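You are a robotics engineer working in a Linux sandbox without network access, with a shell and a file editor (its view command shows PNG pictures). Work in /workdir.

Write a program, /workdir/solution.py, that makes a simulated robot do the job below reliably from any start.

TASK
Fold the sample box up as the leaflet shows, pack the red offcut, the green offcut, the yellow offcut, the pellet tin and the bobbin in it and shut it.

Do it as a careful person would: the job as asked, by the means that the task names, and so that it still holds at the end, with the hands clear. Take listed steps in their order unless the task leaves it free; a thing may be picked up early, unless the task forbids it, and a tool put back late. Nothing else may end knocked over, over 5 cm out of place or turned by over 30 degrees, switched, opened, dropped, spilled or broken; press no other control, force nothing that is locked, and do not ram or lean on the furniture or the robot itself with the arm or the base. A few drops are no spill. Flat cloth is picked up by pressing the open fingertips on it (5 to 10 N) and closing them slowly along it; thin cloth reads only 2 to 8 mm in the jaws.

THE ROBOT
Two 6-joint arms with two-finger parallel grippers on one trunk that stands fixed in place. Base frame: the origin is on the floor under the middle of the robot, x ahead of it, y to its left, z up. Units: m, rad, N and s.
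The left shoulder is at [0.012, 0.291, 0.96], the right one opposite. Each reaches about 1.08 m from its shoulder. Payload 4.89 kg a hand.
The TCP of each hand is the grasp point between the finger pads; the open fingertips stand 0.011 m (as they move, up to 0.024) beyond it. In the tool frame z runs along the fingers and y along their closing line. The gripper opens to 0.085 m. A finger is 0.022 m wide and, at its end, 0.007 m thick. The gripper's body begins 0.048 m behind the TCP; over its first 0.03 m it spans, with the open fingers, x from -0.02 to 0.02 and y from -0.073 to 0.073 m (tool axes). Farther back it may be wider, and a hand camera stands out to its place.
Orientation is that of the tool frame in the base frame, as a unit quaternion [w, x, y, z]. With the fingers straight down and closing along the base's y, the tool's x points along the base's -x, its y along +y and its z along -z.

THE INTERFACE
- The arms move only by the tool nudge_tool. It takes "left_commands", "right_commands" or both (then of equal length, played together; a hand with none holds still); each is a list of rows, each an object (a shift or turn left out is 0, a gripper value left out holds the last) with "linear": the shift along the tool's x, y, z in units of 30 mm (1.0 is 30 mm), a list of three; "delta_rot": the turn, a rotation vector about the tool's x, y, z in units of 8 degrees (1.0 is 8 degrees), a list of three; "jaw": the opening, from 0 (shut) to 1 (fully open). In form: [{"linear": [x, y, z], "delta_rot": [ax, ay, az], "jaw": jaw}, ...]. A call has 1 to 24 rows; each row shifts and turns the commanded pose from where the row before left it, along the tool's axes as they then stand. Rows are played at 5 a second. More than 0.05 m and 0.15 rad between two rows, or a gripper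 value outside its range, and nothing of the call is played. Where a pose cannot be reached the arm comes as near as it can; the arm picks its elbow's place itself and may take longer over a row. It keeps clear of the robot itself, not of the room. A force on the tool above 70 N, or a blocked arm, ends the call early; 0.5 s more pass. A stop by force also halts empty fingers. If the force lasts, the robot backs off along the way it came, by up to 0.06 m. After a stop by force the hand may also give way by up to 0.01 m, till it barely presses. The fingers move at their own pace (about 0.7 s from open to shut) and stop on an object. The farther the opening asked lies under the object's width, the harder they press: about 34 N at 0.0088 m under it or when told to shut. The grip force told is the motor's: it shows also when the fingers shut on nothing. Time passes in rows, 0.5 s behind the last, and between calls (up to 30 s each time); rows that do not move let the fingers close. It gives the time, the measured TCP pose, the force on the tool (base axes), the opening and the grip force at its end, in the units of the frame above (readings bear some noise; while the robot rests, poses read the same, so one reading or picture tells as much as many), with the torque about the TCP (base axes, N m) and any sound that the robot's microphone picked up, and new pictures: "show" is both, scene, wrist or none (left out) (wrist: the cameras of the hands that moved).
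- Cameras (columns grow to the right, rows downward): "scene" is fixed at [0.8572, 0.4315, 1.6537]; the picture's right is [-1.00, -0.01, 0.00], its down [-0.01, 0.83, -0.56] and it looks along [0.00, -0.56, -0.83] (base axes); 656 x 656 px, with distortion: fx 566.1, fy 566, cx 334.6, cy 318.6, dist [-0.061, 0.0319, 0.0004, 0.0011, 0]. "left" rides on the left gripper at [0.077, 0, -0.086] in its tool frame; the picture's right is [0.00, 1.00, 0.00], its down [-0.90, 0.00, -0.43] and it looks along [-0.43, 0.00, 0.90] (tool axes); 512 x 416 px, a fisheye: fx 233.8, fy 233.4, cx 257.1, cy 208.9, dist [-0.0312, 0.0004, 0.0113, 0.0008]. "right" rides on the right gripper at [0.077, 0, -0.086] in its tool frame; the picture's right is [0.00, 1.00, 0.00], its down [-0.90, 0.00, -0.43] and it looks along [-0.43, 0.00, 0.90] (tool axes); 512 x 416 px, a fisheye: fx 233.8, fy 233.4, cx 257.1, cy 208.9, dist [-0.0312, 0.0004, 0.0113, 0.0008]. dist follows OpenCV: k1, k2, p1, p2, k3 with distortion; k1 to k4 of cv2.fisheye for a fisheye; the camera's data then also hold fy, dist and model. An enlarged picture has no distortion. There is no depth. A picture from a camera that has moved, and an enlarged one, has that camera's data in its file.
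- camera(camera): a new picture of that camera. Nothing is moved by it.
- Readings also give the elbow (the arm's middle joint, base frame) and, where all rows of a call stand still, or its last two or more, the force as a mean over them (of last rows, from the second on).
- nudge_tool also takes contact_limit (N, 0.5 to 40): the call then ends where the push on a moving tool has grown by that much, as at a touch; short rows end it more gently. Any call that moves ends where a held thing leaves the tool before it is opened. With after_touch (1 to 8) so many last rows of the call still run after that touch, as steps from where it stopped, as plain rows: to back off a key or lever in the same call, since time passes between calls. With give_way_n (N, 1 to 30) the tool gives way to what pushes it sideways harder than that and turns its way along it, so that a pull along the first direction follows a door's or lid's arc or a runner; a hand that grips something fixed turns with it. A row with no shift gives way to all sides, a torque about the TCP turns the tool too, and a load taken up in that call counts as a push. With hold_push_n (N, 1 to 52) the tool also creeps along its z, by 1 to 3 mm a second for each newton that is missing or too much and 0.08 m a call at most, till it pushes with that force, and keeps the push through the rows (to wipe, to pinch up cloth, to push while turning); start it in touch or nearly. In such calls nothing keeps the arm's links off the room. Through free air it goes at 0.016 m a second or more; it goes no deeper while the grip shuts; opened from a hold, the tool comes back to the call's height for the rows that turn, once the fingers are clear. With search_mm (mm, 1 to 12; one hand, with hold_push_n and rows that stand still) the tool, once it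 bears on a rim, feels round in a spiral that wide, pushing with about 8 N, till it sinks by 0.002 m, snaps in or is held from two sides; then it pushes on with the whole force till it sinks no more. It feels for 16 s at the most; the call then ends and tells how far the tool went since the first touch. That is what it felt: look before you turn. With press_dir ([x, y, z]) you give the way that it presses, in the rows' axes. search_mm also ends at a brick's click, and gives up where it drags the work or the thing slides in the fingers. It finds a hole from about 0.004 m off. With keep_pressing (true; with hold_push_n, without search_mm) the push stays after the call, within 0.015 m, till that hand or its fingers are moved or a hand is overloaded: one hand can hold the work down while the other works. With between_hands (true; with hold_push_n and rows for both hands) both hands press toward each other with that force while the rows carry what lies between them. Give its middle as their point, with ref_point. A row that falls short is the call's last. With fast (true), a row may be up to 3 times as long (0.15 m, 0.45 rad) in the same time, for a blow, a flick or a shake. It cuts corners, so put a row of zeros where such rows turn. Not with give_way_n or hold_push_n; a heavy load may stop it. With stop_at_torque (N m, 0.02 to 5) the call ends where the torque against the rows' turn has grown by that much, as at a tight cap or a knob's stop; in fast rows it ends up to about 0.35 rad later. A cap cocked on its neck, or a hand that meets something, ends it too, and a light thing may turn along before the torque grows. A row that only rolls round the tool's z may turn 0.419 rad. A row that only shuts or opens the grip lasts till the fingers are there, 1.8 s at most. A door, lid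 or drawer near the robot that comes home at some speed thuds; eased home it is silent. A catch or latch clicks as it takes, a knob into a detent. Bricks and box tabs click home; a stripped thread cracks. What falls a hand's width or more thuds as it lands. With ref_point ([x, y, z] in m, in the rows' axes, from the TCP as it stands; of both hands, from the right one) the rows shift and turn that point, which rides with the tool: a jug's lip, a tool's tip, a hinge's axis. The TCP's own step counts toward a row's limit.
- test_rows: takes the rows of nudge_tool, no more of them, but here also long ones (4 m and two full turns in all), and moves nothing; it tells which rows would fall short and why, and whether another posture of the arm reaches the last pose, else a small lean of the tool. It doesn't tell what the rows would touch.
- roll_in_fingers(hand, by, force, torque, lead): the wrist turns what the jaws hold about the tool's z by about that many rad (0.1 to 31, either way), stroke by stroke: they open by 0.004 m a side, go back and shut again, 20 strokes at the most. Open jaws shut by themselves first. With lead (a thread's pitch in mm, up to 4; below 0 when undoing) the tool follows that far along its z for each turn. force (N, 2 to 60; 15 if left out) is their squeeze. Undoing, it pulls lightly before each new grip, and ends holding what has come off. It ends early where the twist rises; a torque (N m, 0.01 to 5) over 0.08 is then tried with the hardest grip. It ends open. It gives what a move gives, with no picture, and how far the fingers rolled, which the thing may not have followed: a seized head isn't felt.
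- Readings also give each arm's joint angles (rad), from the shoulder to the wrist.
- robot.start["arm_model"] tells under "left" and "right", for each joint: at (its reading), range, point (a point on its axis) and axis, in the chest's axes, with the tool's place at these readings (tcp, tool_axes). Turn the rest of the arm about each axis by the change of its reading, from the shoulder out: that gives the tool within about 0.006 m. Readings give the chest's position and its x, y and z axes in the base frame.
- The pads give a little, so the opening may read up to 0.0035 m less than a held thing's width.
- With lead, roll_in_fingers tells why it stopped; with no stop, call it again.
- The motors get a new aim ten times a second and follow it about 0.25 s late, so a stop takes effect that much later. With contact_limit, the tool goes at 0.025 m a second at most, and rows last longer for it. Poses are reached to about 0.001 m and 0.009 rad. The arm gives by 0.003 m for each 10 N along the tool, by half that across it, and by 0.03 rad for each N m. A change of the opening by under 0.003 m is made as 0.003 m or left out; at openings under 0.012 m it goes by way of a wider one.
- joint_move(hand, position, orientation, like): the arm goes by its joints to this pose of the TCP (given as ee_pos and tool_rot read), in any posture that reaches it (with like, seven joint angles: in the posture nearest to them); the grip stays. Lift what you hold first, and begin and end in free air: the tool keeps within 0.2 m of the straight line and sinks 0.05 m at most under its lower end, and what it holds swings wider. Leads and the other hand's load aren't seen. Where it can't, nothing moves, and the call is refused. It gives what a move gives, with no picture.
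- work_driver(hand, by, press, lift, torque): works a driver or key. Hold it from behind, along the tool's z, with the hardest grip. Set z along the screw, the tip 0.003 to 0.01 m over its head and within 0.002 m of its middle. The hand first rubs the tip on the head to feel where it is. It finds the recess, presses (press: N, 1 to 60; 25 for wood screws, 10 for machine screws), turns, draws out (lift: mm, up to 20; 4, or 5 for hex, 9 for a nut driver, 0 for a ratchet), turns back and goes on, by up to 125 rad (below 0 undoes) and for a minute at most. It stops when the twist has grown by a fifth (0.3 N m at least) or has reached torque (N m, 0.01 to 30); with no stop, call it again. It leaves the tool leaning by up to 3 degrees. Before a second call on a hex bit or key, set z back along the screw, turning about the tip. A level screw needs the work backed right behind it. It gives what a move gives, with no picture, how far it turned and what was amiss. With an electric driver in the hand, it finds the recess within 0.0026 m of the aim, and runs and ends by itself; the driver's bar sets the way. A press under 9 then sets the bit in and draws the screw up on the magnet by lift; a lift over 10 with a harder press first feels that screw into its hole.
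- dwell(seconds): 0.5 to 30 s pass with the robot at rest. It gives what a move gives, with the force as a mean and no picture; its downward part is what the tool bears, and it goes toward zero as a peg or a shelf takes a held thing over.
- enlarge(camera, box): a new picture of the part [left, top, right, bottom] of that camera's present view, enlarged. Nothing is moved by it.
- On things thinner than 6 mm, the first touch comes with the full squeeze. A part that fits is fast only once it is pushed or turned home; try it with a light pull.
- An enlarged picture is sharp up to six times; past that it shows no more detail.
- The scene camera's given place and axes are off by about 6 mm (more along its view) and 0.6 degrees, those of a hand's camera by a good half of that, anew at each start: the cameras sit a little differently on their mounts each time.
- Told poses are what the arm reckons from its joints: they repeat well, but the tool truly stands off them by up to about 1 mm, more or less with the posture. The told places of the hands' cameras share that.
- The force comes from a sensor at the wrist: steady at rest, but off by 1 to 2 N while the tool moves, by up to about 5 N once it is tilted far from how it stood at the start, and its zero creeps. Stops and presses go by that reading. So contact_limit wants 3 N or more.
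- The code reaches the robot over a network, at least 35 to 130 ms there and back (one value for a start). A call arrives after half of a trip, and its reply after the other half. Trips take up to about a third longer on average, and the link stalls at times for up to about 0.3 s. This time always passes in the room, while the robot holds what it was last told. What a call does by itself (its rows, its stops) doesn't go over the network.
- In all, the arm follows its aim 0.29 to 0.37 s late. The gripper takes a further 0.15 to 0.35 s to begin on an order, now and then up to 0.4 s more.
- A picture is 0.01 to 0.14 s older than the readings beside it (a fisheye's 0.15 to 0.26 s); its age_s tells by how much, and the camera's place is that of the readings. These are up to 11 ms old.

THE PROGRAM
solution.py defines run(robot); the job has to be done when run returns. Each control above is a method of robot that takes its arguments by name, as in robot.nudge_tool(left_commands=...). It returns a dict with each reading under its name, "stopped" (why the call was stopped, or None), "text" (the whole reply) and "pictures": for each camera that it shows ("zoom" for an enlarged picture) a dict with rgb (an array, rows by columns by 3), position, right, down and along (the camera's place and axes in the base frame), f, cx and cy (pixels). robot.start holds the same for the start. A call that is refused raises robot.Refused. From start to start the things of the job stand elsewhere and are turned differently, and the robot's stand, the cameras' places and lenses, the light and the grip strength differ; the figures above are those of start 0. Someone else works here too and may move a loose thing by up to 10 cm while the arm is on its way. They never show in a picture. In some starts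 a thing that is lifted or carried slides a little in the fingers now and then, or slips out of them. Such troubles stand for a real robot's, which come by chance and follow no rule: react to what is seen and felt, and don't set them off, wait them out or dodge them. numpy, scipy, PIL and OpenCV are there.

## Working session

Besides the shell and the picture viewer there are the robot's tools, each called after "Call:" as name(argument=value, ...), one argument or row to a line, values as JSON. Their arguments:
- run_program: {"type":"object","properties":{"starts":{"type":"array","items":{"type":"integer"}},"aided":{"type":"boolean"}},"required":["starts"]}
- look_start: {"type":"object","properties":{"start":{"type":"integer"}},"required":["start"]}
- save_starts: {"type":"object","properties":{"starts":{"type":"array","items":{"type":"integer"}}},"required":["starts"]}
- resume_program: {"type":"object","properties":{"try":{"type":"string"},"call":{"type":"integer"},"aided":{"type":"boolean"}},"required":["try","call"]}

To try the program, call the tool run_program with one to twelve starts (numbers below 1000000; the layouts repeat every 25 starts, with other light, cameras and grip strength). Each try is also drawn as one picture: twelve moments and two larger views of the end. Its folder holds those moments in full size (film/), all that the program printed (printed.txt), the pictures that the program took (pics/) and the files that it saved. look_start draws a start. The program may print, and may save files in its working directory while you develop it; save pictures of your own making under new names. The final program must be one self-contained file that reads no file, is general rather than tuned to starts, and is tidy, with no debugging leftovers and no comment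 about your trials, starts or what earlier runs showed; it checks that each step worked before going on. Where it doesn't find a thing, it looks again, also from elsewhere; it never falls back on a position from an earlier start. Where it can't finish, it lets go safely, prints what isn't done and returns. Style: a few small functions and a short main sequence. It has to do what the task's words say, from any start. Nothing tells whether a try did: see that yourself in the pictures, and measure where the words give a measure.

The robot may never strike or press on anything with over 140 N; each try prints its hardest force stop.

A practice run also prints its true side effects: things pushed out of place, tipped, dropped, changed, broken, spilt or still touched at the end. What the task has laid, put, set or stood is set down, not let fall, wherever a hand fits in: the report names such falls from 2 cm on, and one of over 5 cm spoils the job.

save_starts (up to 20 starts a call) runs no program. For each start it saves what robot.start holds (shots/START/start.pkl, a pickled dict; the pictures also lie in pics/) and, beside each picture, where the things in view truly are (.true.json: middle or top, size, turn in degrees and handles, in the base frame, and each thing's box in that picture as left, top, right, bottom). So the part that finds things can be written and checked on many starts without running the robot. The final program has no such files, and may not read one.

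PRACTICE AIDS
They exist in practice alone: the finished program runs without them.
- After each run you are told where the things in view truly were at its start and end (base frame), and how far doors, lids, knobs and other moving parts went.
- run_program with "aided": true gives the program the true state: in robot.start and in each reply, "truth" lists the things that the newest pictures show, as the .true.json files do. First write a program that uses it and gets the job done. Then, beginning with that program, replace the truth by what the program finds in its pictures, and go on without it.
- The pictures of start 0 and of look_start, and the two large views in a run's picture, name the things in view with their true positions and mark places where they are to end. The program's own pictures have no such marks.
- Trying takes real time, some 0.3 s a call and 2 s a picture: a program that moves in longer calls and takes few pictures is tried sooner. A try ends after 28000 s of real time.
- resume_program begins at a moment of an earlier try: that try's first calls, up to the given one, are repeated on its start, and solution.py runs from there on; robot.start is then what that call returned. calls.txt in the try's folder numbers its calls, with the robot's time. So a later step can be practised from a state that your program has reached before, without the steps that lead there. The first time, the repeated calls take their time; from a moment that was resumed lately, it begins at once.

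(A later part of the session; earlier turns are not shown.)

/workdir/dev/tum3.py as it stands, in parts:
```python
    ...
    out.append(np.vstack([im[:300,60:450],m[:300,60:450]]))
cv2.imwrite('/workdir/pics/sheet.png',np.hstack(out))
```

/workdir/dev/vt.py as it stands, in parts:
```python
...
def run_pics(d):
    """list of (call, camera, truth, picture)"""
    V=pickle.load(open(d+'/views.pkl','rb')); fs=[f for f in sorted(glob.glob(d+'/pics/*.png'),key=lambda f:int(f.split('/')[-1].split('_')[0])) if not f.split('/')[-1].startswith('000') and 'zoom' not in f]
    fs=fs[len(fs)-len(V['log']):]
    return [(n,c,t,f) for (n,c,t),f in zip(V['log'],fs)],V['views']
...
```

Call:
run_program(
  starts=[18,19,20,21,22,23],
)

```text
start 18: the program ran to its end; ended at 802 s after 355 calls; force stops 0; side effects: none; picture: runs/099_start18/film.png
truly, at the start (base frame, m): sample box middle [0.741, 0.02, 0.741], turned 24.0 degrees; red offcut middle [0.811, -0.233, 0.752], turned 81.0 degrees; sample box inside top [0.741, 0.022, 0.743], turned 24.0 degrees; green offcut middle [0.767, -0.359, 0.752], turned 15.0 degrees; yellow offcut middle [0.96, -0.231, 0.752], turned -140.0 degrees; pellet tin middle [1.023, -0.088, 0.755], turned 135.0 degrees; bobbin middle [0.73, 0.445, 0.755], turned -8.0 degrees; sample box lid middle [0.657, 0.21, 0.741], turned to -0.0 degrees (shut 90.0, open 0.0); sample box right lid wing middle [0.753, 0.256, 0.741], turned to 0.0 degrees (shut 90.0, open 0.0); sample box back wall middle [0.698, 0.117, 0.741], turned to -0.0 degrees (shut 90.0, open 0.0); sample box lid flap middle [0.618, 0.298, 0.741], turned to 0.0 degrees (shut 90.0, open 0.0); sample box right back ear middle [0.804, 0.164, 0.741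], turned to 0.0 degrees (shut 90.0, open 0.0); sample box left lid wing middle [0.559, 0.17, 0.741], turned to 0.0 degrees (shut 90.0, open 0.0); sample box left back ear middle [0.592, 0.07, 0.741], turned to 0.0 degrees (shut 90.0, open 0.0); sample box right side middle [0.847, 0.067, 0.741], turned to 0.0 degrees (shut 90.0, open 0.0); sample box left front ear middle [0.679, -0.125, 0.741], turned to -0.0 degrees (shut 90.0, open 0.0)
truly, at the end (base frame, m): sample box middle [0.717, 0.037, 0.741], turned 1.0 degrees; sample box inside top [0.717, 0.039, 0.743], turned 1.0 degrees; sample box lid middle [0.717, 0.043, 0.787], turned to 93.8 degrees (shut 90.0, open 0.0); sample box wall top middle [0.719, -0.042, 0.79], turned to 94.4 degrees (shut 90.0, open 0.0); sample box right side middle [0.809, 0.039, 0.766], turned to 89.7 degrees (shut 90.0, open 0.0); sample box back wall middle [0.715, 0.119, 0.766], turned to 88.6 degrees (shut 90.0, open 0.0); sample box inner wall middle [0.719, -0.038, 0.766], turned to 84.8 degrees (shut 90.0, open 0.0); sample box lid flap middle [0.719, -0.034, 0.764], turned to 86.1 degrees (shut 90.0, open 0.0); sample box front wall middle [0.719, -0.045, 0.766], turned to 89.4 degrees (shut 90.0, open 0.0); sample box left side middle [0.626, 0.035, 0.766], turned to 89.7 degrees (shut 90.0, open 0.0); leaflet middle [1.132, 0.198, 0.873], turned -72.0 degrees
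truly, parts that move: sample box lid turns from 90 (shut) to 0 (open) degrees: -0 at the start, -0.6 to 93.8 on the way, 93.8 at the end; sample box right lid wing turns from 90 (shut) to 0 (open) degrees: 0 at the start, 0 to 172 on the way, 98.9 at the end; sample box back wall turns from 90 (shut) to 0 (open) degrees: -0 at the start, -0 to 90.7 on the way, 88.6 at the end; sample box lid flap turns from 90 (shut) to 0 (open) degrees: 0 at the start, 0 to 105.1 on the way, 86.1 at the end; sample box right back ear turns from 90 (shut) to 0 (open) degrees: 0 at the start, -3.3 to 172 on the way, 94.3 at the end; sample box left lid wing turns from 90 (shut) to 0 (open) degrees: 0 at the start, 0 to 172 on the way, 98.9 at the end; sample box left back ear turns from 90 (shut) to 0 (open) degrees: 0 at the start, -5.2 to 172 on the way, 94.6 at the end; sample box right side turns from 90 (shut) to 0 (open) degrees: 0 at the start, 0 to 136.1 on the way, 89.7 at the end
The box is folded, packed and shut.

start 19: the program ran to its end; ended at 790 s after 352 calls; force stops 0; side effects: none; picture: runs/099_start19/film.png
truly, at the start (base frame, m): sample box middle [0.818, -0.049, 0.741], turned 13.0 degrees; red offcut middle [0.681, -0.339, 0.752], turned 143.0 degrees; sample box inside top [0.817, -0.047, 0.743], turned 13.0 degrees; green offcut middle [0.696, -0.459, 0.752], turned 83.0 degrees; yellow offcut middle [0.775, -0.317, 0.752], turned -75.0 degrees; pellet tin middle [0.965, -0.32, 0.755], turned -47.0 degrees; bobbin middle [0.664, 0.421, 0.755], turned 127.0 degrees; sample box left lid wing middle [0.667, 0.132, 0.741], turned to 0.0 degrees (shut 90.0, open 0.0); sample box left back ear middle [0.681, 0.028, 0.741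], turned to 0.0 degrees (shut 90.0, open 0.0); sample box lid middle [0.77, 0.153, 0.741], turned to 0.0 degrees (shut 90.0, open 0.0); sample box lid flap middle [0.748, 0.247, 0.741], turned to 0.0 degrees (shut 90.0, open 0.0); sample box back wall middle [0.793, 0.055, 0.741], turned to -0.0 degrees (shut 90.0, open 0.0); sample box left side middle [0.705, -0.075, 0.741], turned to 0.0 degrees (shut 90.0, open 0.0); sample box right lid wing middle [0.873, 0.181, 0.741], turned to 0.0 degrees (shut 90.0, open 0.0); sample box right back ear middle [0.906, 0.081, 0.741], turned to 0.0 degrees (shut 90.0, open 0.0); sample box left front ear middle [0.73, -0.18, 0.741], turned to -0.0 degrees (shut 90.0, open 0.0)
truly, at the end (base frame, m): sample box middle [0.707, -0.046, 0.741], turned 3.0 degrees; sample box inside top [0.707, -0.045, 0.743], turned 3.0 degrees; sample box lid middle [0.707, -0.04, 0.787], turned to 93.6 degrees (shut 90.0, open 0.0); sample box wall top middle [0.711, -0.125, 0.79], turned to 93.8 degrees (shut 90.0, open 0.0); sample box right side middle [0.799, -0.042, 0.766], turned to 89.7 degrees (shut 90.0, open 0.0); sample box back wall middle [0.703, 0.036, 0.766], turned to 88.6 degrees (shut 90.0, open 0.0); sample box inner wall middle [0.711, -0.121, 0.766], turned to 85.4 degrees (shut 90.0, open 0.0); sample box lid flap middle [0.711, -0.117, 0.764], turned to 86.3 degrees (shut 90.0, open 0.0); sample box front wall middle [0.711, -0.128, 0.766], turned to 89.4 degrees (shut 90.0, open 0.0); sample box left lid wing middle [0.623, -0.047, 0.769], turned to 99.0 degrees (shut 90.0, open 0.0); sample box left side middle [0.616, -0.051, 0.766], turned to 89.7 degrees (shut 90.0, open 0.0); leaflet middle [1.128, -0.016, 0.873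], turned -105.0 degrees
truly, parts that move: sample box left lid wing turns from 90 (shut) to 0 (open) degrees: 0 at the start, 0 to 172 on the way, 99 at the end; sample box left back ear turns from 90 (shut) to 0 (open) degrees: 0 at the start, -6.5 to 172.1 on the way, 94.3 at the end; sample box lid turns from 90 (shut) to 0 (open) degrees: 0 at the start, -0.6 to 93.6 on the way, 93.6 at the end; sample box lid flap turns from 90 (shut) to 0 (open) degrees: 0 at the start, 0 to 106.5 on the way, 86.3 at the end; sample box back wall turns from 90 (shut) to 0 (open) degrees: -0 at the start, -0 to 90.7 on the way, 88.6 at the end; sample box left side turns from 90 (shut) to 0 (open) degrees: 0 at the start, 0 to 137.7 on the way, 89.7 at the end; sample box right lid wing turns from 90 (shut) to 0 (open) degrees: 0 at the start, 0 to 172 on the way, 99 at the end; sample box right back ear turns from 90 (shut) to 0 (open) degrees: 0 at the start, -3.3 to 172.1 on the way, 94 at the end
The box is folded, packed and shut.

start 20: the program ran to its end; ended at 796 s after 349 calls; force stops 0; side effects: none; picture: runs/099_start20/film.png
truly, at the start (base frame, m): sample box middle [0.82, -0.031, 0.741], turned 10.0 degrees; red offcut middle [0.786, -0.318, 0.752], turned 1.0 degrees; sample box inside top [0.82, -0.03, 0.743], turned 10.0 degrees; green offcut middle [1.001, -0.279, 0.752], turned 100.0 degrees; yellow offcut middle [0.81, -0.474, 0.752], turned 147.0 degrees; pellet tin middle [0.918, -0.376, 0.755], turned -30.0 degrees; bobbin middle [0.8, 0.391, 0.755], turned 172.0 degrees; sample box left lid wing middle [0.68, 0.158, 0.741], turned to 0.0 degrees (shut 90.0, open 0.0); sample box lid middle [0.785, 0.173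, 0.741], turned to 0.0 degrees (shut 90.0, open 0.0); sample box lid flap middle [0.769, 0.268, 0.741], turned to 0.0 degrees (shut 90.0, open 0.0); sample box left back ear middle [0.688, 0.053, 0.741], turned to 0.0 degrees (shut 90.0, open 0.0); sample box back wall middle [0.802, 0.073, 0.741], turned to -0.0 degrees (shut 90.0, open 0.0); sample box right lid wing middle [0.889, 0.194, 0.741], turned to 0.0 degrees (shut 90.0, open 0.0); sample box left side middle [0.706, -0.051, 0.741], turned to 0.0 degrees (shut 90.0, open 0.0); sample box right back ear middle [0.917, 0.093, 0.741], turned to 0.0 degrees (shut 90.0, open 0.0); sample box left front ear middle [0.724, -0.157, 0.741], turned to -0.0 degrees (shut 90.0, open 0.0)
truly, at the end (base frame, m): sample box inside top [0.718, -0.043, 0.743], turned 2.0 degrees; sample box lid middle [0.718, -0.039, 0.788], turned to 93.6 degrees (shut 90.0, open 0.0); sample box wall top middle [0.721, -0.123, 0.79], turned to 94.0 degrees (shut 90.0, open 0.0); sample box right side middle [0.81, -0.041, 0.766], turned to 89.7 degrees (shut 90.0, open 0.0); sample box back wall middle [0.715, 0.037, 0.766], turned to 88.5 degrees (shut 90.0, open 0.0); sample box inner wall middle [0.721, -0.12, 0.766], turned to 85.1 degrees (shut 90.0, open 0.0); sample box front wall middle [0.722, -0.127, 0.766], turned to 89.4 degrees (shut 90.0, open 0.0); sample box left lid wing middle [0.634, -0.044, 0.769], turned to 99.0 degrees (shut 90.0, open 0.0); sample box left side middle [0.627, -0.048, 0.766], turned to 89.7 degrees (shut 90.0, open 0.0); leaflet middle [1.09, 0.077, 0.873], turned -86.0 degrees
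truly, parts that move: sample box left lid wing turns from 90 (shut) to 0 (open) degrees: 0 at the start, 0 to 172 on the way, 99 at the end; sample box lid turns from 90 (shut) to 0 (open) degrees: 0 at the start, -0.6 to 93.6 on the way, 93.6 at the end; sample box lid flap turns from 90 (shut) to 0 (open) degrees: 0 at the start, 0 to 103.1 on the way, 86.3 at the end; sample box left back ear turns from 90 (shut) to 0 (open) degrees: 0 at the start, -3.8 to 172.1 on the way, 94.5 at the end; sample box back wall turns from 90 (shut) to 0 (open) degrees: -0 at the start, -0 to 90.7 on the way, 88.5 at the end; sample box right lid wing turns from 90 (shut) to 0 (open) degrees: 0 at the start, 0 to 172 on the way, 98.9 at the end; sample box left side turns from 90 (shut) to 0 (open) degrees: 0 at the start, 0 to 136.4 on the way, 89.7 at the end; sample box right back ear turns from 90 (shut) to 0 (open) degrees: 0 at the start, -4.9 to 172.1 on the way, 94.5 at the end
The box is folded, packed and shut.

start 21: the program ran to its end; ended at 757 s after 345 calls; force stops 0; side effects: none; picture: runs/099_start21/film.png
truly, at the start (base frame, m): sample box middle [0.762, -0.053, 0.741], turned 1.0 degrees; red offcut middle [0.677, -0.336, 0.752], turned -144.0 degrees; sample box inside top [0.762, -0.051, 0.743], turned 1.0 degrees; green offcut middle [0.894, -0.359, 0.752], turned -82.0 degrees; yellow offcut middle [0.779, -0.315, 0.752], turned -117.0 degrees; pellet tin middle [0.972, -0.04, 0.755], turned 131.0 degrees; bobbin middle [0.802, 0.391, 0.755], turned -44.0 degrees; sample box lid flap middle [0.756, 0.251, 0.741], turned to 0.0 degrees (shut 90.0, open 0.0); sample box left lid wing middle [0.652, 0.155, 0.741],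 turned to 0.0 degrees (shut 90.0, open 0.0); sample box lid middle [0.758, 0.154, 0.741], turned to 0.0 degrees (shut 90.0, open 0.0); sample box left front ear middle [0.648, -0.163, 0.741], turned to -0.0 degrees (shut 90.0, open 0.0); sample box left back ear middle [0.644, 0.05, 0.741], turned to 0.0 degrees (shut 90.0, open 0.0); sample box right lid wing middle [0.864, 0.159, 0.741], turned to 0.0 degrees (shut 90.0, open 0.0); sample box back wall middle [0.76, 0.053, 0.741], turned to -0.0 degrees (shut 90.0, open 0.0); sample box inner wall middle [0.765, -0.215, 0.741], turned to 0.0 degrees (shut 90.0, open 0.0); sample box wall top middle [0.765, -0.187, 0.741], turned to -0.0 degrees (shut 90.0, open 0.0)
truly, at the end (base frame, m): sample box middle [0.707, -0.044, 0.741], turned 2.0 degrees; sample box inside top [0.707, -0.042, 0.743], turned 2.0 degrees; sample box lid middle [0.707, -0.037, 0.788], turned to 93.7 degrees (shut 90.0, open 0.0); sample box wall top middle [0.71, -0.122, 0.79], turned to 94.6 degrees (shut 90.0, open 0.0); sample box right side middle [0.799, -0.04, 0.766], turned to 89.7 degrees (shut 90.0, open 0.0); sample box back wall middle [0.704, 0.038, 0.766], turned to 88.3 degrees (shut 90.0, open 0.0); sample box lid flap middle [0.71, -0.114, 0.765], turned to 86.1 degrees (shut 90.0, open 0.0); sample box inner wall middle [0.71, -0.119, 0.766], turned to 84.6 degrees (shut 90.0, open 0.0); sample box front wall middle [0.71, -0.126, 0.766], turned to 89.5 degrees (shut 90.0, open 0.0); sample box left lid wing middle [0.623, -0.043, 0.769], turned to 98.8 degrees (shut 90.0, open 0.0); sample box left side middle [0.615, -0.047, 0.766], turned to 89.7 degrees (shut 90.0, open 0.0); leaflet middle [1.134, 0.045, 0.873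], turned -95.0 degrees
truly, parts that move: sample box lid flap turns from 90 (shut) to 0 (open) degrees: 0 at the start, 0 to 107 on the way, 86.1 at the end; sample box left lid wing turns from 90 (shut) to 0 (open) degrees: 0 at the start, 0 to 172 on the way, 98.8 at the end; sample box lid turns from 90 (shut) to 0 (open) degrees: 0 at the start, -0.6 to 93.7 on the way, 93.7 at the end; sample box left front ear turns from 90 (shut) to 0 (open) degrees: -0 at the start, -7.2 to 156.2 on the way, 89.6 at the end; sample box left back ear turns from 90 (shut) to 0 (open) degrees: 0 at the start, -7.2 to 172.1 on the way, 96.1 at the end; sample box right lid wing turns from 90 (shut) to 0 (open) degrees: 0 at the start, 0 to 172 on the way, 98.7 at the end; sample box back wall turns from 90 (shut) to 0 (open) degrees: -0 at the start, -0 to 90.7 on the way, 88.3 at the end; sample box inner wall turns from 90 (shut) to 0 (open) degrees: 0 at the start, 0 to 108.5 on the way, 84.6 at the end
The box is folded, packed and shut.

start 22: the program ran to its end; ended at 780 s after 361 calls; force stops 0; side effects: none; picture: runs/099_start22/film.png
truly, at the start (base frame, m): sample box middle [0.831, -0.096, 0.741], turned 10.0 degrees; red offcut middle [0.787, -0.325, 0.752], turned -45.0 degrees; sample box inside top [0.83, -0.094, 0.743], turned 10.0 degrees; green offcut middle [1.069, -0.336, 0.752], turned 0.0 degrees; yellow offcut middle [0.869, -0.512, 0.752], turned 104.0 degrees; pellet tin middle [0.739, -0.45, 0.755], turned -128.0 degrees; bobbin middle [0.799, 0.338, 0.755], turned 121.0 degrees; sample box left lid wing middle [0.69, 0.093, 0.741], turned to 0.0 degrees (shut 90.0, open 0.0); sample box left back ear middle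 [0.698, -0.012, 0.741], turned to 0.0 degrees (shut 90.0, open 0.0); sample box lid flap middle [0.778, 0.203, 0.741], turned to 0.0 degrees (shut 90.0, open 0.0); sample box lid middle [0.795, 0.108, 0.741], turned to 0.0 degrees (shut 90.0, open 0.0); sample box left front ear middle [0.735, -0.222, 0.741], turned to -0.0 degrees (shut 90.0, open 0.0); sample box back wall middle [0.812, 0.009, 0.741], turned to -0.0 degrees (shut 90.0, open 0.0); sample box left side middle [0.716, -0.116, 0.741], turned to 0.0 degrees (shut 90.0, open 0.0); sample box inner wall middle [0.859, -0.255, 0.741], turned to 0.0 degrees (shut 90.0, open 0.0); sample box wall top middle [0.854, -0.228, 0.741], turned to -0.0 degrees (shut 90.0, open 0.0)
truly, at the end (base frame, m): sample box inside top [0.769, -0.041, 0.743], turned 2.0 degrees; sample box lid middle [0.769, -0.036, 0.788], turned to 93.4 degrees (shut 90.0, open 0.0); sample box wall top middle [0.772, -0.121, 0.79], turned to 92.2 degrees (shut 90.0, open 0.0); sample box right side middle [0.861, -0.039, 0.766], turned to 89.6 degrees (shut 90.0, open 0.0); sample box back wall middle [0.766, 0.04, 0.766], turned to 88.8 degrees (shut 90.0, open 0.0); sample box inner wall middle [0.772, -0.117, 0.766], turned to 86.9 degrees (shut 90.0, open 0.0); sample box front wall middle [0.772, -0.124, 0.766], turned to 89.4 degrees (shut 90.0, open 0.0); sample box left lid wing middle [0.685, -0.042, 0.769], turned to 98.7 degrees (shut 90.0, open 0.0); sample box left side middle [0.678, -0.046, 0.766], turned to 89.6 degrees (shut 90.0, open 0.0); leaflet middle [1.194, 0.016, 0.873], turned -111.0 degrees
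truly, parts that move: sample box left lid wing turns from 90 (shut) to 0 (open) degrees: 0 at the start, 0 to 172 on the way, 98.7 at the end; sample box left back ear turns from 90 (shut) to 0 (open) degrees: 0 at the start, -3.1 to 172.1 on the way, 94 at the end; sample box lid flap turns from 90 (shut) to 0 (open) degrees: 0 at the start, 0 to 106.6 on the way, 86.5 at the end; sample box lid turns from 90 (shut) to 0 (open) degrees: 0 at the start, -0.6 to 93.4 on the way, 93.4 at the end; sample box left front ear turns from 90 (shut) to 0 (open) degrees: -0 at the start, -3.1 to 157.5 on the way, 89.6 at the end; sample box back wall turns from 90 (shut) to 0 (open) degrees: -0 at the start, -0 to 90.7 on the way, 88.8 at the end; sample box left side turns from 90 (shut) to 0 (open) degrees: 0 at the start, 0 to 136 on the way, 89.6 at the end; sample box inner wall turns from 90 (shut) to 0 (open) degrees: 0 at the start, 0 to 109.2 on the way, 86.9 at the end
packing the bobbin: right hand stopped in row 5 (right hand): the held thing left the tool; the commanded pose is now the measured one
The box is folded, packed and shut.

start 23: the program ran to its end; ended at 781 s after 358 calls; force stops 0; side effects: none; picture: runs/099_start23/film.png
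truly, at the start (base frame, m): sample box middle [0.836, 0.074, 0.741], turned 0.0 degrees; red offcut middle [0.925, -0.362, 0.752], turned -147.0 degrees; sample box inside top [0.836, 0.076, 0.743], turned 0.0 degrees; green offcut middle [0.697, -0.203, 0.752], turned 96.0 degrees; yellow offcut middle [0.837, -0.259, 0.752], turned 100.0 degrees; pellet tin middle [0.916, -0.206, 0.755], turned 155.0 degrees; bobbin middle [0.722, 0.445, 0.755], turned 18.0 degrees; sample box left back ear middle [0.72, 0.18, 0.741], turned to 0.0 degrees (shut 90.0, open 0.0); sample box left side middle [0.72, 0.074, 0.741], turned to 0.0 degrees (shut 90.0, open 0.0); sample box left lid wing middle [0.73, 0.285, 0.741], turned to 0.0 degrees (shut 90.0, open 0.0); sample box back wall middle [0.836, 0.181, 0.741], turned to -0.0 degrees (shut 90.0, open 0.0); sample box left front ear middle [0.72, -0.033, 0.741], turned to -0.0 degrees (shut 90.0, open 0.0); sample box lid middle [0.835, 0.282, 0.741], turned to 0.0 degrees (shut 90.0, open 0.0); sample box front wall middle [0.836, -0.032, 0.741], turned to -0.0 degrees (shut 90.0, open 0.0); sample box lid flap middle [0.835, 0.378, 0.741], turned to 0.0 degrees (shut 90.0, open 0.0); sample box wall top middle [0.836, -0.06, 0.741], turned to -0.0 degrees (shut 90.0, open 0.0)
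truly, at the end (base frame, m): sample box middle [0.726, 0.062, 0.741], turned -8.0 degrees; sample box inside top [0.726, 0.064, 0.743], turned -8.0 degrees; sample box lid middle [0.727, 0.069, 0.788], turned to 93.5 degrees (shut 90.0, open 0.0); sample box wall top middle [0.714, -0.015, 0.79], turned to 92.2 degrees (shut 90.0, open 0.0); sample box right side middle [0.816, 0.049, 0.766], turned to 89.5 degrees (shut 90.0, open 0.0); sample box back wall middle [0.738, 0.144, 0.766], turned to 88.2 degrees (shut 90.0, open 0.0); sample box lid flap middle [0.715, -0.007, 0.766], turned to 86.4 degrees (shut 90.0, open 0.0); sample box inner wall middle [0.715, -0.012, 0.766], turned to 86.9 degrees (shut 90.0, open 0.0); sample box front wall middle [0.714, -0.019, 0.766], turned to 89.4 degrees (shut 90.0, open 0.0); sample box left lid wing middle [0.643, 0.078, 0.769], turned to 98.8 degrees (shut 90.0, open 0.0); sample box left side middle [0.635, 0.076, 0.766], turned to 89.5 degrees (shut 90.0, open 0.0); leaflet middle [1.168, 0.092, 0.873], turned -74.0 degrees
truly, parts that move: sample box left back ear turns from 90 (shut) to 0 (open) degrees: 0 at the start, -5.9 to 172.1 on the way, 92.9 at the end; sample box left side turns from 90 (shut) to 0 (open) degrees: 0 at the start, 0 to 137.4 on the way, 89.5 at the end; sample box left lid wing turns from 90 (shut) to 0 (open) degrees: 0 at the start, 0 to 172 on the way, 98.8 at the end; sample box back wall turns from 90 (shut) to 0 (open) degrees: -0 at the start, -0 to 90.7 on the way, 88.2 at the end; sample box left front ear turns from 90 (shut) to 0 (open) degrees: -0 at the start, -5.9 to 158 on the way, 89.6 at the end; sample box lid turns from 90 (shut) to 0 (open) degrees: 0 at the start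, -0.6 to 93.5 on the way, 93.5 at the end; sample box front wall turns from 90 (shut) to 0 (open) degrees: -0 at the start, -0.1 to 90.5 on the way, 89.4 at the end; sample box lid flap turns from 90 (shut) to 0 (open) degrees: 0 at the start, 0 to 105.5 on the way, 86.4 at the end
The box is folded, packed and shut.
```

```bash
cd /workdir && cmp solution.py dev/keep/final_v2.py && echo "solution.py is the clean build" && cat > dev/ends.py <<'EOF'
"""ends.py RUN: for each start, the left camera's view of the box before and after shutting"""
import sys,glob,cv2,numpy as np
cols=[]
for d in sorted(glob.glob(f'/workdir/runs/{int(sys.argv[1]):03d}_start*'),key=lambda s:int(s.split('start')[1])):
    fs=sorted(glob.glob(d+'/pics/*.png'),key=lambda f:int(f.split('/')[-1].split('_')[0])); fs=[f for f in fs if 'left' in f.split('/')[-1]]
    im=np.hstack([cv2.resize(cv2.imread(f)[20:240,130:480],None,fx=1.1,fy=1.1,interpolation=cv2.INTER_CUBIC) for f in fs[-2:]])
    cv2.putText(im,d.split('start')[1],(5,22),0,0.8,(255,255,255),2); cols.append(im)
if len(cols)%2: cols.append(0*cols[0])
cv2.imwrite('/workdir/pics/sheet.png',np.vstack([np.hstack(cols[i:i+2]) for i in range(0,len(cols),2)]))
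EOF
python3 dev/ends.py 99
```

```text
solution.py is the clean build
```

View /workdir/pics/sheet.png

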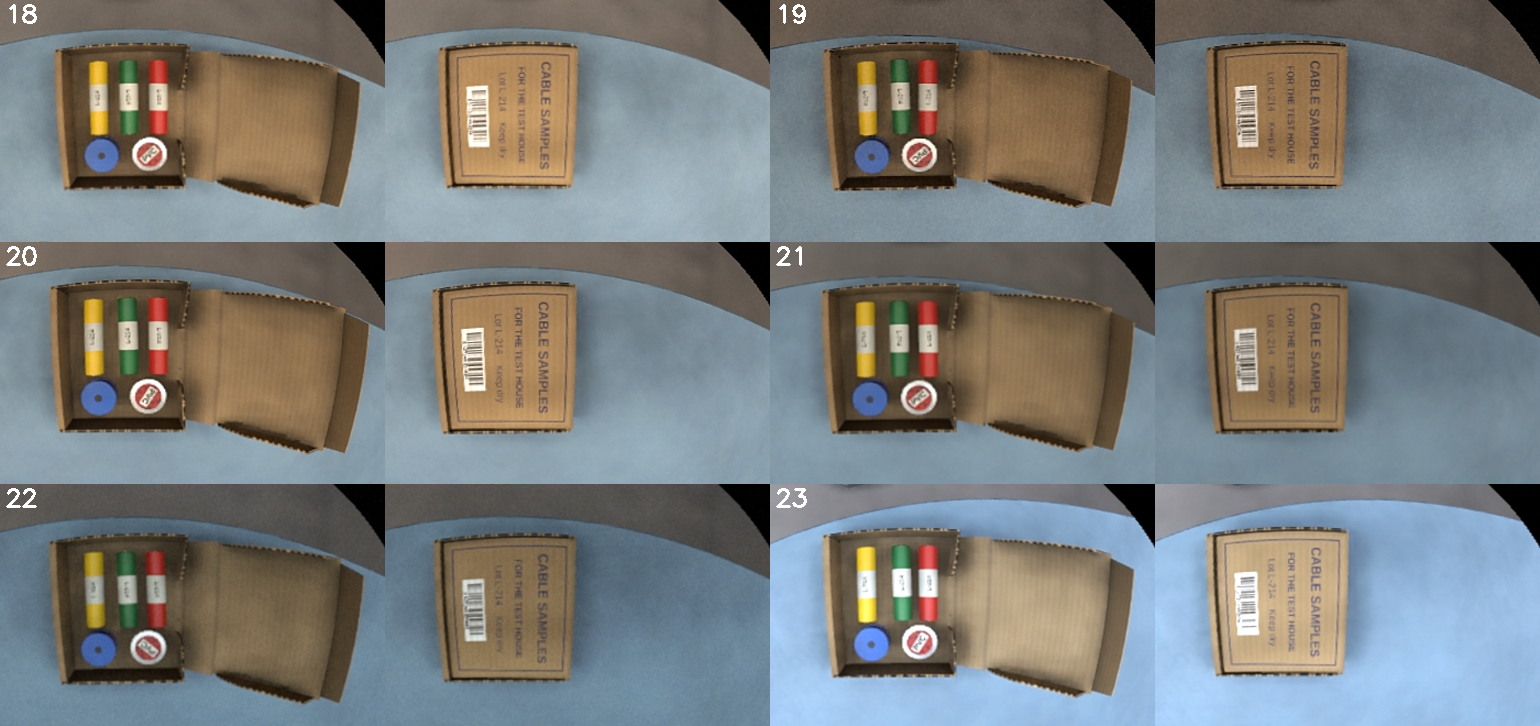

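Call:
run_program(
  starts=[24,112,116,117,100,115],
)

```text
start 24: the program ran to its end; ended at 745 s after 339 calls; force stops 0; side effects: none; picture: runs/100_start24/film.png
truly, at the start (base frame, m): sample box middle [0.828, 0.013, 0.741], turned -3.0 degrees; red offcut middle [0.768, -0.384, 0.752], turned -80.0 degrees; sample box inside top [0.828, 0.015, 0.743], turned -3.0 degrees; green offcut middle [0.85, -0.337, 0.752], turned -103.0 degrees; yellow offcut middle [0.712, -0.258, 0.752], turned 50.0 degrees; pellet tin middle [0.981, -0.202, 0.755], turned 33.0 degrees; bobbin middle [0.947, 0.357, 0.755], turned 180.0 degrees; sample box left lid wing middle [0.734, 0.229, 0.741], turned to 0.0 degrees (shut 90.0, open 0.0); sample box left back ear middle [0.718, 0.125, 0.741], turned to 0.0 degrees (shut 90.0, open 0.0); sample box left side middle [0.712, 0.02, 0.741], turned to 0.0 degrees (shut 90.0, open 0.0); sample box lid middle [0.839, 0.22, 0.741], turned to 0.0 degrees (shut 90.0, open 0.0); sample box back wall middle [0.834, 0.12, 0.741], turned to -0.0 degrees (shut 90.0, open 0.0); sample box left front ear middle [0.706, -0.087, 0.741], turned to -0.0 degrees (shut 90.0, open 0.0); sample box inner wall middle [0.819, -0.148, 0.741], turned to 0.0 degrees (shut 90.0, open 0.0); sample box lid flap middle [0.845, 0.317, 0.741], turned to 0.0 degrees (shut 90.0, open 0.0)
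truly, at the end (base frame, m): sample box middle [0.769, 0.037, 0.741], turned 1.0 degrees; sample box inside top [0.769, 0.038, 0.743], turned 1.0 degrees; sample box lid middle [0.769, 0.043, 0.787], turned to 93.8 degrees (shut 90.0, open 0.0); sample box wall top middle [0.77, -0.042, 0.79], turned to 94.6 degrees (shut 90.0, open 0.0); sample box right side middle [0.861, 0.038, 0.766], turned to 89.7 degrees (shut 90.0, open 0.0); sample box back wall middle [0.768, 0.119, 0.766], turned to 88.7 degrees (shut 90.0, open 0.0); sample box inner wall middle [0.77, -0.038, 0.766], turned to 84.5 degrees (shut 90.0, open 0.0); sample box front wall middle [0.77, -0.045, 0.766], turned to 89.4 degrees (shut 90.0, open 0.0); sample box left lid wing middle [0.685, 0.039, 0.768], turned to 98.8 degrees (shut 90.0, open 0.0); sample box left side middle [0.677, 0.036, 0.766], turned to 89.7 degrees (shut 90.0, open 0.0); leaflet middle [1.193, -0.056, 0.873], turned -106.0 degrees
truly, parts that move: sample box left lid wing turns from 90 (shut) to 0 (open) degrees: 0 at the start, 0 to 172 on the way, 98.8 at the end; sample box left back ear turns from 90 (shut) to 0 (open) degrees: 0 at the start, -4.8 to 172 on the way, 94.2 at the end; sample box left side turns from 90 (shut) to 0 (open) degrees: 0 at the start, 0 to 136.9 on the way, 89.7 at the end; sample box lid turns from 90 (shut) to 0 (open) degrees: 0 at the start, -0.6 to 93.8 on the way, 93.8 at the end; sample box back wall turns from 90 (shut) to 0 (open) degrees: -0 at the start, -0 to 90.7 on the way, 88.7 at the end; sample box left front ear turns from 90 (shut) to 0 (open) degrees: -0 at the start, -4.8 to 157.9 on the way, 89.6 at the end; sample box inner wall turns from 90 (shut) to 0 (open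) degrees: 0 at the start, 0 to 108.9 on the way, 84.5 at the end; sample box lid flap turns from 90 (shut) to 0 (open) degrees: 0 at the start, 0 to 106.6 on the way, 86.1 at the end
The box is folded, packed and shut.

start 112: the program ran to its end; ended at 781 s after 343 calls; force stops 0; side effects: none; picture: runs/100_start112/film.png
truly, at the start (base frame, m): sample box middle [0.747, -0.209, 0.741], turned -23.0 degrees; red offcut middle [0.653, -0.49, 0.752], turned -80.0 degrees; sample box inside top [0.748, -0.207, 0.743], turned -23.0 degrees; green offcut middle [0.934, -0.315, 0.752], turned 66.0 degrees; yellow offcut middle [0.796, -0.511, 0.752], turned 157.0 degrees; pellet tin middle [0.904, -0.478, 0.755], turned 21.0 degrees; bobbin middle [0.751, 0.311, 0.755], turned -46.0 degrees; sample box inner wall middle [0.685, -0.358, 0.741], turned to 0.0 degrees (shut 90.0, open 0.0); sample box wall top middle [0.695, -0.333, 0.741], turned to -0.0 degrees (shut 90.0, open 0.0); sample box left lid wing middle [0.731, 0.026, 0.741], turned to 0.0 degrees (shut 90.0, open 0.0); sample box left back ear middle [0.681, -0.067, 0.741], turned to 0.0 degrees (shut 90.0, open 0.0); sample box front wall middle [0.706, -0.307, 0.741], turned to -0.0 degrees (shut 90.0, open 0.0); sample box left front ear middle [0.599, -0.263, 0.741], turned to -0.0 degrees (shut 90.0, open 0.0); sample box right front ear middle [0.813, -0.353, 0.741], turned to -0.0 degrees (shut 90.0, open 0.0); sample box left side middle [0.64, -0.164, 0.741], turned to 0.0 degrees (shut 90.0, open 0.0); sample box lid middle [0.828, -0.018, 0.741], turned to 0.0 degrees (shut 90.0, open 0.0)
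truly, at the end (base frame, m): sample box middle [0.701, -0.096, 0.741], turned 0.0 degrees; sample box inside top [0.701, -0.095, 0.743], turned 0.0 degrees; sample box lid middle [0.701, -0.09, 0.787], turned to 93.8 degrees (shut 90.0, open 0.0); sample box wall top middle [0.701, -0.175, 0.79], turned to 92.6 degrees (shut 90.0, open 0.0); sample box right side middle [0.793, -0.097, 0.766], turned to 89.7 degrees (shut 90.0, open 0.0); sample box back wall middle [0.701, -0.014, 0.766], turned to 88.5 degrees (shut 90.0, open 0.0); sample box inner wall middle [0.701, -0.171, 0.766], turned to 86.6 degrees (shut 90.0, open 0.0); sample box front wall middle [0.701, -0.178, 0.766], turned to 89.4 degrees (shut 90.0, open 0.0); sample box left lid wing middle [0.617, -0.092, 0.769], turned to 99.1 degrees (shut 90.0, open 0.0); sample box left side middle [0.609, -0.096, 0.766], turned to 89.7 degrees (shut 90.0, open 0.0); leaflet middle [1.079, -0.111, 0.873], turned -91.0 degrees
truly, parts that move: sample box inner wall turns from 90 (shut) to 0 (open) degrees: 0 at the start, 0 to 108.6 on the way, 86.6 at the end; sample box wall top turns from 90 (shut) to 0 (open) degrees: -0 at the start, -0 to 97.5 on the way, 92.6 at the end; sample box left lid wing turns from 90 (shut) to 0 (open) degrees: 0 at the start, 0 to 172 on the way, 99.1 at the end; sample box left back ear turns from 90 (shut) to 0 (open) degrees: 0 at the start, -4.8 to 172.1 on the way, 94.1 at the end; sample box front wall turns from 90 (shut) to 0 (open) degrees: -0 at the start, -0.1 to 90.5 on the way, 89.4 at the end; sample box left front ear turns from 90 (shut) to 0 (open) degrees: -0 at the start, -4.8 to 157.1 on the way, 89.6 at the end; sample box right front ear turns from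 90 (shut) to 0 (open) degrees: -0 at the start, -3.9 to 156.5 on the way, 89.6 at the end; sample box left side turns from 90 (shut) to 0 (open) degrees: 0 at the start, 0 to 136.9 on the way, 89.7 at the end
The box is folded, packed and shut.

start 116: the program ran to its end; ended at 810 s after 348 calls; force stops 0; side effects: none; picture: runs/100_start116/film.png
truly, at the start (base frame, m): sample box middle [0.709, -0.142, 0.741], turned -6.0 degrees; red offcut middle [0.837, -0.331, 0.752], turned 8.0 degrees; sample box inside top [0.709, -0.14, 0.743], turned -6.0 degrees; green offcut middle [0.727, -0.418, 0.752], turned 85.0 degrees; yellow offcut middle [1.048, -0.189, 0.752], turned 84.0 degrees; pellet tin middle [0.946, -0.252, 0.755], turned -2.0 degrees; bobbin middle [0.693, 0.316, 0.755], turned 144.0 degrees; sample box left lid wing middle [0.624, 0.078, 0.741], turned to 0.0 degrees (shut 90.0, open 0.0); sample box lid middle [0.729, 0.065, 0.741], turned to 0.0 degrees (shut 90.0, open 0.0); sample box lid flap middle [0.738, 0.161, 0.741], turned to 0.0 degrees (shut 90.0, open 0.0); sample box left back ear middle [0.604, -0.025, 0.741], turned to 0.0 degrees (shut 90.0, open 0.0); sample box back wall middle [0.719, -0.036, 0.741], turned to -0.0 degrees (shut 90.0, open 0.0); sample box right lid wing middle [0.835, 0.058, 0.741], turned to 0.0 degrees (shut 90.0, open 0.0); sample box left side middle [0.593, -0.13, 0.741], turned to -0.0 degrees (shut 90.0, open 0.0); sample box inner wall middle [0.694, -0.302, 0.741], turned to 0.0 degrees (shut 90.0, open 0.0); sample box right back ear middle [0.835, -0.048, 0.741], turned to 0.0 degrees (shut 90.0, open 0.0)
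truly, at the end (base frame, m): sample box middle [0.74, -0.099, 0.741], turned 8.0 degrees; sample box inside top [0.74, -0.097, 0.743], turned 8.0 degrees; sample box lid middle [0.739, -0.093, 0.788], turned to 93.3 degrees (shut 90.0, open 0.0); sample box wall top middle [0.751, -0.177, 0.79], turned to 91.4 degrees (shut 90.0, open 0.0); sample box right side middle [0.831, -0.087, 0.766], turned to 89.6 degrees (shut 90.0, open 0.0); sample box back wall middle [0.729, -0.017, 0.766], turned to 88.6 degrees (shut 90.0, open 0.0); sample box inner wall middle [0.75, -0.173, 0.766], turned to 87.8 degrees (shut 90.0, open 0.0); sample box left lid wing middle [0.656, -0.107, 0.769], turned to 99.1 degrees (shut 90.0, open 0.0); sample box front wall middle [0.751, -0.18, 0.766], turned to 89.4 degrees (shut 90.0, open 0.0); sample box left side middle [0.649, -0.111, 0.766], turned to 89.6 degrees (shut 90.0, open 0.0); leaflet middle [1.092, 0.108, 0.873], turned -83.0 degrees
truly, parts that move: sample box left lid wing turns from 90 (shut) to 0 (open) degrees: 0 at the start, 0 to 172 on the way, 99.1 at the end; sample box lid turns from 90 (shut) to 0 (open) degrees: 0 at the start, -0.6 to 93.3 on the way, 93.3 at the end; sample box lid flap turns from 90 (shut) to 0 (open) degrees: 0 at the start, 0 to 104.1 on the way, 86.6 at the end; sample box left back ear turns from 90 (shut) to 0 (open) degrees: 0 at the start, -4.9 to 172.1 on the way, 93.9 at the end; sample box back wall turns from 90 (shut) to 0 (open) degrees: -0 at the start, -0 to 90.7 on the way, 88.6 at the end; sample box right lid wing turns from 90 (shut) to 0 (open) degrees: 0 at the start, 0 to 172 on the way, 99 at the end; sample box left side turns from 90 (shut) to 0 (open) degrees: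 -0 at the start, -0 to 136.9 on the way, 89.6 at the end; sample box inner wall turns from 90 (shut) to 0 (open) degrees: 0 at the start, 0 to 108.6 on the way, 87.8 at the end
The box is folded, packed and shut.

start 117: the program ran to its end; ended at 872 s after 403 calls; force stops 0; side effects: none; picture: runs/100_start117/film.png
truly, at the start (base frame, m): sample box middle [0.762, 0.223, 0.741], turned 33.0 degrees; red offcut middle [0.944, -0.149, 0.752], turned -35.0 degrees; sample box inside top [0.761, 0.224, 0.743], turned 33.0 degrees; green offcut middle [0.697, -0.012, 0.752], turned -47.0 degrees; yellow offcut middle [0.916, -0.028, 0.752], turned -12.0 degrees; pellet tin middle [0.818, -0.034, 0.755], turned 91.0 degrees; bobbin middle [0.848, 0.663, 0.755], turned -40.0 degrees; sample box lid middle [0.649, 0.397, 0.741], turned to -0.0 degrees (shut 90.0, open 0.0); sample box lid flap middle [0.597, 0.477, 0.741], turned to 0.0 degrees (shut 90.0, open 0.0); sample box left lid wing middle [0.559, 0.342, 0.741], turned to 0.0 degrees (shut 90.0, open 0.0); sample box back wall middle [0.704, 0.312, 0.741], turned to -0.0 degrees (shut 90.0, open 0.0); sample box right lid wing middle [0.736, 0.457, 0.741], turned to 0.0 degrees (shut 90.0, open 0.0); sample box left back ear middle [0.607, 0.248, 0.741], turned to 0.0 degrees (shut 90.0, open 0.0); sample box right back ear middle [0.802, 0.375, 0.741], turned to 0.0 degrees (shut 90.0, open 0.0); sample box left side middle [0.665, 0.159, 0.741], turned to 0.0 degrees (shut 90.0, open 0.0); sample box right side middle [0.859, 0.286, 0.741], turned to 0.0 degrees (shut 90.0, open 0.0)
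truly, at the end (base frame, m): sample box middle [0.698, 0.084, 0.741], turned 0.0 degrees; sample box inside top [0.698, 0.086, 0.743], turned 0.0 degrees; sample box lid middle [0.698, 0.09, 0.788], turned to 93.3 degrees (shut 90.0, open 0.0); sample box wall top middle [0.699, 0.006, 0.79], turned to 93.1 degrees (shut 90.0, open 0.0); sample box right side middle [0.79, 0.085, 0.766], turned to 89.6 degrees (shut 90.0, open 0.0); sample box back wall middle [0.698, 0.167, 0.766], turned to 88.7 degrees (shut 90.0, open 0.0); sample box lid flap middle [0.699, 0.014, 0.765], turned to 86.6 degrees (shut 90.0, open 0.0); sample box inner wall middle [0.699, 0.01, 0.766], turned to 86.1 degrees (shut 90.0, open 0.0); sample box front wall middle [0.699, 0.003, 0.766], turned to 89.4 degrees (shut 90.0, open 0.0); sample box left lid wing middle [0.614, 0.088, 0.769], turned to 98.7 degrees (shut 90.0, open 0.0); sample box left side middle [0.607, 0.084, 0.766], turned to 89.6 degrees (shut 90.0, open 0.0); leaflet middle [1.156, 0.202, 0.873], turned -89.0 degrees
truly, parts that move: sample box lid turns from 90 (shut) to 0 (open) degrees: -0 at the start, -0.6 to 93.3 on the way, 93.3 at the end; sample box lid flap turns from 90 (shut) to 0 (open) degrees: 0 at the start, 0 to 104.5 on the way, 86.6 at the end; sample box left lid wing turns from 90 (shut) to 0 (open) degrees: 0 at the start, 0 to 172 on the way, 98.7 at the end; sample box back wall turns from 90 (shut) to 0 (open) degrees: -0 at the start, -0 to 90.7 on the way, 88.7 at the end; sample box right lid wing turns from 90 (shut) to 0 (open) degrees: 0 at the start, 0 to 172 on the way, 98.8 at the end; sample box left back ear turns from 90 (shut) to 0 (open) degrees: 0 at the start, -4.6 to 172.1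 on the way, 93.9 at the end; sample box right back ear turns from 90 (shut) to 0 (open) degrees: 0 at the start, -3 to 172.1 on the way, 93.7 at the end; sample box left side turns from 90 (shut) to 0 (open) degrees: 0 at the start, 0 to 136.8 on the way, 89.6 at the end
making room: the bobbin is not in the fingers
The box is folded, packed and shut.

start 100: the program ran to its end; ended at 791 s after 348 calls; force stops 0; side effects: none; picture: runs/100_start100/film.png
truly, at the start (base frame, m): sample box middle [0.822, -0.17, 0.741], turned 11.0 degrees; red offcut middle [0.888, -0.499, 0.752], turned -105.0 degrees; sample box inside top [0.822, -0.168, 0.743], turned 11.0 degrees; green offcut middle [0.738, -0.536, 0.752], turned 127.0 degrees; yellow offcut middle [0.955, -0.389, 0.752], turned -10.0 degrees; pellet tin middle [1.047, -0.397, 0.755], turned 80.0 degrees; bobbin middle [0.948, 0.23, 0.755], turned 84.0 degrees; sample box left lid wing middle [0.677, 0.015, 0.741], turned to 0.0 degrees (shut 90.0, open 0.0); sample box left back ear middle [0.688, -0.089, 0.741], turned to 0.0 degrees (shut 90.0, open 0.0); sample box lid middle [0.781, 0.033, 0.741], turned to -0.0 degrees (shut 90.0, open 0.0); sample box lid flap middle [0.762, 0.128, 0.741], turned to 0.0 degrees (shut 90.0, open 0.0); sample box back wall middle [0.801, -0.066, 0.741], turned to -0.0 degrees (shut 90.0, open 0.0); sample box left side middle [0.708, -0.193, 0.741], turned to 0.0 degrees (shut 90.0, open 0.0); sample box left front ear middle [0.73, -0.298, 0.741], turned to -0.0 degrees (shut 90.0, open 0.0); sample box right lid wing middle [0.884, 0.057, 0.741], turned to 0.0 degrees (shut 90.0, open 0.0); sample box right back ear middle [0.915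, -0.043, 0.741], turned to 0.0 degrees (shut 90.0, open 0.0)
truly, at the end (base frame, m): sample box middle [0.765, -0.044, 0.741], turned 1.0 degrees; sample box inside top [0.765, -0.042, 0.743], turned 1.0 degrees; sample box lid middle [0.764, -0.037, 0.788], turned to 93.8 degrees (shut 90.0, open 0.0); sample box wall top middle [0.766, -0.122, 0.79], turned to 91.7 degrees (shut 90.0, open 0.0); sample box right side middle [0.856, -0.042, 0.766], turned to 89.7 degrees (shut 90.0, open 0.0); sample box back wall middle [0.763, 0.039, 0.766], turned to 88.3 degrees (shut 90.0, open 0.0); sample box lid flap middle [0.766, -0.114, 0.765], turned to 86.0 degrees (shut 90.0, open 0.0); sample box inner wall middle [0.766, -0.118, 0.766], turned to 87.5 degrees (shut 90.0, open 0.0); sample box front wall middle [0.766, -0.126, 0.766], turned to 89.4 degrees (shut 90.0, open 0.0); sample box left lid wing middle [0.68, -0.041, 0.769], turned to 99.0 degrees (shut 90.0, open 0.0); sample box left side middle [0.673, -0.045, 0.766], turned to 89.7 degrees (shut 90.0, open 0.0)
truly, parts that move: sample box left lid wing turns from 90 (shut) to 0 (open) degrees: 0 at the start, 0 to 172 on the way, 99 at the end; sample box left back ear turns from 90 (shut) to 0 (open) degrees: 0 at the start, -5 to 172.1 on the way, 94.5 at the end; sample box lid turns from 90 (shut) to 0 (open) degrees: -0 at the start, -0.7 to 93.8 on the way, 93.8 at the end; sample box lid flap turns from 90 (shut) to 0 (open) degrees: 0 at the start, 0 to 103.9 on the way, 86 at the end; sample box back wall turns from 90 (shut) to 0 (open) degrees: -0 at the start, -0 to 90.7 on the way, 88.3 at the end; sample box left side turns from 90 (shut) to 0 (open) degrees: 0 at the start, 0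 to 137 on the way, 89.7 at the end; sample box left front ear turns from 90 (shut) to 0 (open) degrees: -0 at the start, -5 to 158.2 on the way, 89.6 at the end; sample box right lid wing turns from 90 (shut) to 0 (open) degrees: 0 at the start, 0 to 172 on the way, 99 at the end
The box is folded, packed and shut.

start 115: the program ran to its end; ended at 761 s after 345 calls; force stops 0; side effects: none; picture: runs/100_start115/film.png
truly, at the start (base frame, m): sample box middle [0.745, -0.04, 0.741], turned -22.0 degrees; red offcut middle [0.678, -0.35, 0.752], turned 165.0 degrees; sample box inside top [0.745, -0.039, 0.743], turned -22.0 degrees; green offcut middle [0.683, -0.275, 0.752], turned 179.0 degrees; yellow offcut middle [0.948, -0.365, 0.752], turned 163.0 degrees; pellet tin middle [0.928, -0.265, 0.755], turned 25.0 degrees; bobbin middle [0.862, 0.367, 0.755], turned -18.0 degrees; sample box left lid wing middle [0.726, 0.194, 0.741], turned to 0.0 degrees (shut 90.0, open 0.0); sample box left back ear middle [0.677, 0.101, 0.741], turned to 0.0 degrees (shut 90.0, open 0.0); sample box inner wall middle [0.684, -0.19, 0.741], turned to 0.0 degrees (shut 90.0, open 0.0); sample box left side middle [0.637, 0.003, 0.741], turned to 0.0 degrees (shut 90.0, open 0.0); sample box lid middle [0.823, 0.152, 0.741], turned to 0.0 degrees (shut 90.0, open 0.0); sample box back wall middle [0.785, 0.058, 0.741], turned to -0.0 degrees (shut 90.0, open 0.0); sample box wall top middle [0.694, -0.165, 0.741], turned to -0.0 degrees (shut 90.0, open 0.0); sample box lid flap middle [0.859, 0.241, 0.741], turned to 0.0 degrees (shut 90.0, open 0.0); sample box front wall middle [0.705, -0.139, 0.741], turned to -0.0 degrees (shut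 90.0, open 0.0)
truly, at the end (base frame, m): sample box middle [0.699, -0.047, 0.741], turned -2.0 degrees; sample box inside top [0.699, -0.045, 0.743], turned -2.0 degrees; sample box lid middle [0.699, -0.041, 0.787], turned to 93.8 degrees (shut 90.0, open 0.0); sample box wall top middle [0.696, -0.125, 0.79], turned to 93.6 degrees (shut 90.0, open 0.0); sample box right side middle [0.791, -0.05, 0.766], turned to 89.7 degrees (shut 90.0, open 0.0); sample box back wall middle [0.702, 0.035, 0.766], turned to 88.5 degrees (shut 90.0, open 0.0); sample box inner wall middle [0.696, -0.121, 0.766], turned to 85.6 degrees (shut 90.0, open 0.0); sample box lid flap middle [0.696, -0.117, 0.764], turned to 86.0 degrees (shut 90.0, open 0.0); sample box front wall middle [0.696, -0.129, 0.766], turned to 89.4 degrees (shut 90.0, open 0.0); sample box left lid wing middle [0.615, -0.04, 0.769], turned to 98.8 degrees (shut 90.0, open 0.0); sample box left side middle [0.607, -0.043, 0.766], turned to 89.7 degrees (shut 90.0, open 0.0)
truly, parts that move: sample box left lid wing turns from 90 (shut) to 0 (open) degrees: 0 at the start, 0 to 172 on the way, 98.8 at the end; sample box left back ear turns from 90 (shut) to 0 (open) degrees: 0 at the start, -5.7 to 172.1 on the way, 94.8 at the end; sample box inner wall turns from 90 (shut) to 0 (open) degrees: 0 at the start, 0 to 109.2 on the way, 85.6 at the end; sample box left side turns from 90 (shut) to 0 (open) degrees: 0 at the start, 0 to 137.3 on the way, 89.7 at the end; sample box lid turns from 90 (shut) to 0 (open) degrees: 0 at the start, -0.6 to 93.8 on the way, 93.8 at the end; sample box back wall turns from 90 (shut) to 0 (open) degrees: -0 at the start, -0 to 90.7 on the way, 88.5 at the end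; sample box wall top turns from 90 (shut) to 0 (open) degrees: -0 at the start, -0 to 96.3 on the way, 93.6 at the end; sample box lid flap turns from 90 (shut) to 0 (open) degrees: 0 at the start, 0 to 103.5 on the way, 86 at the end
The box is folded, packed and shut.
```

```bash
cd /workdir && cmp solution.py dev/keep/final_v2.py && echo same && python3 dev/ends.py 100 && ls runs | tail -8 && cat runs/100_start117/printed.txt
```

```text
same
099_start22
099_start23
100_start100
100_start112
100_start115
100_start116
100_start117
100_start24
making room: the bobbin is not in the fingers
The box is folded, packed and shut.
```

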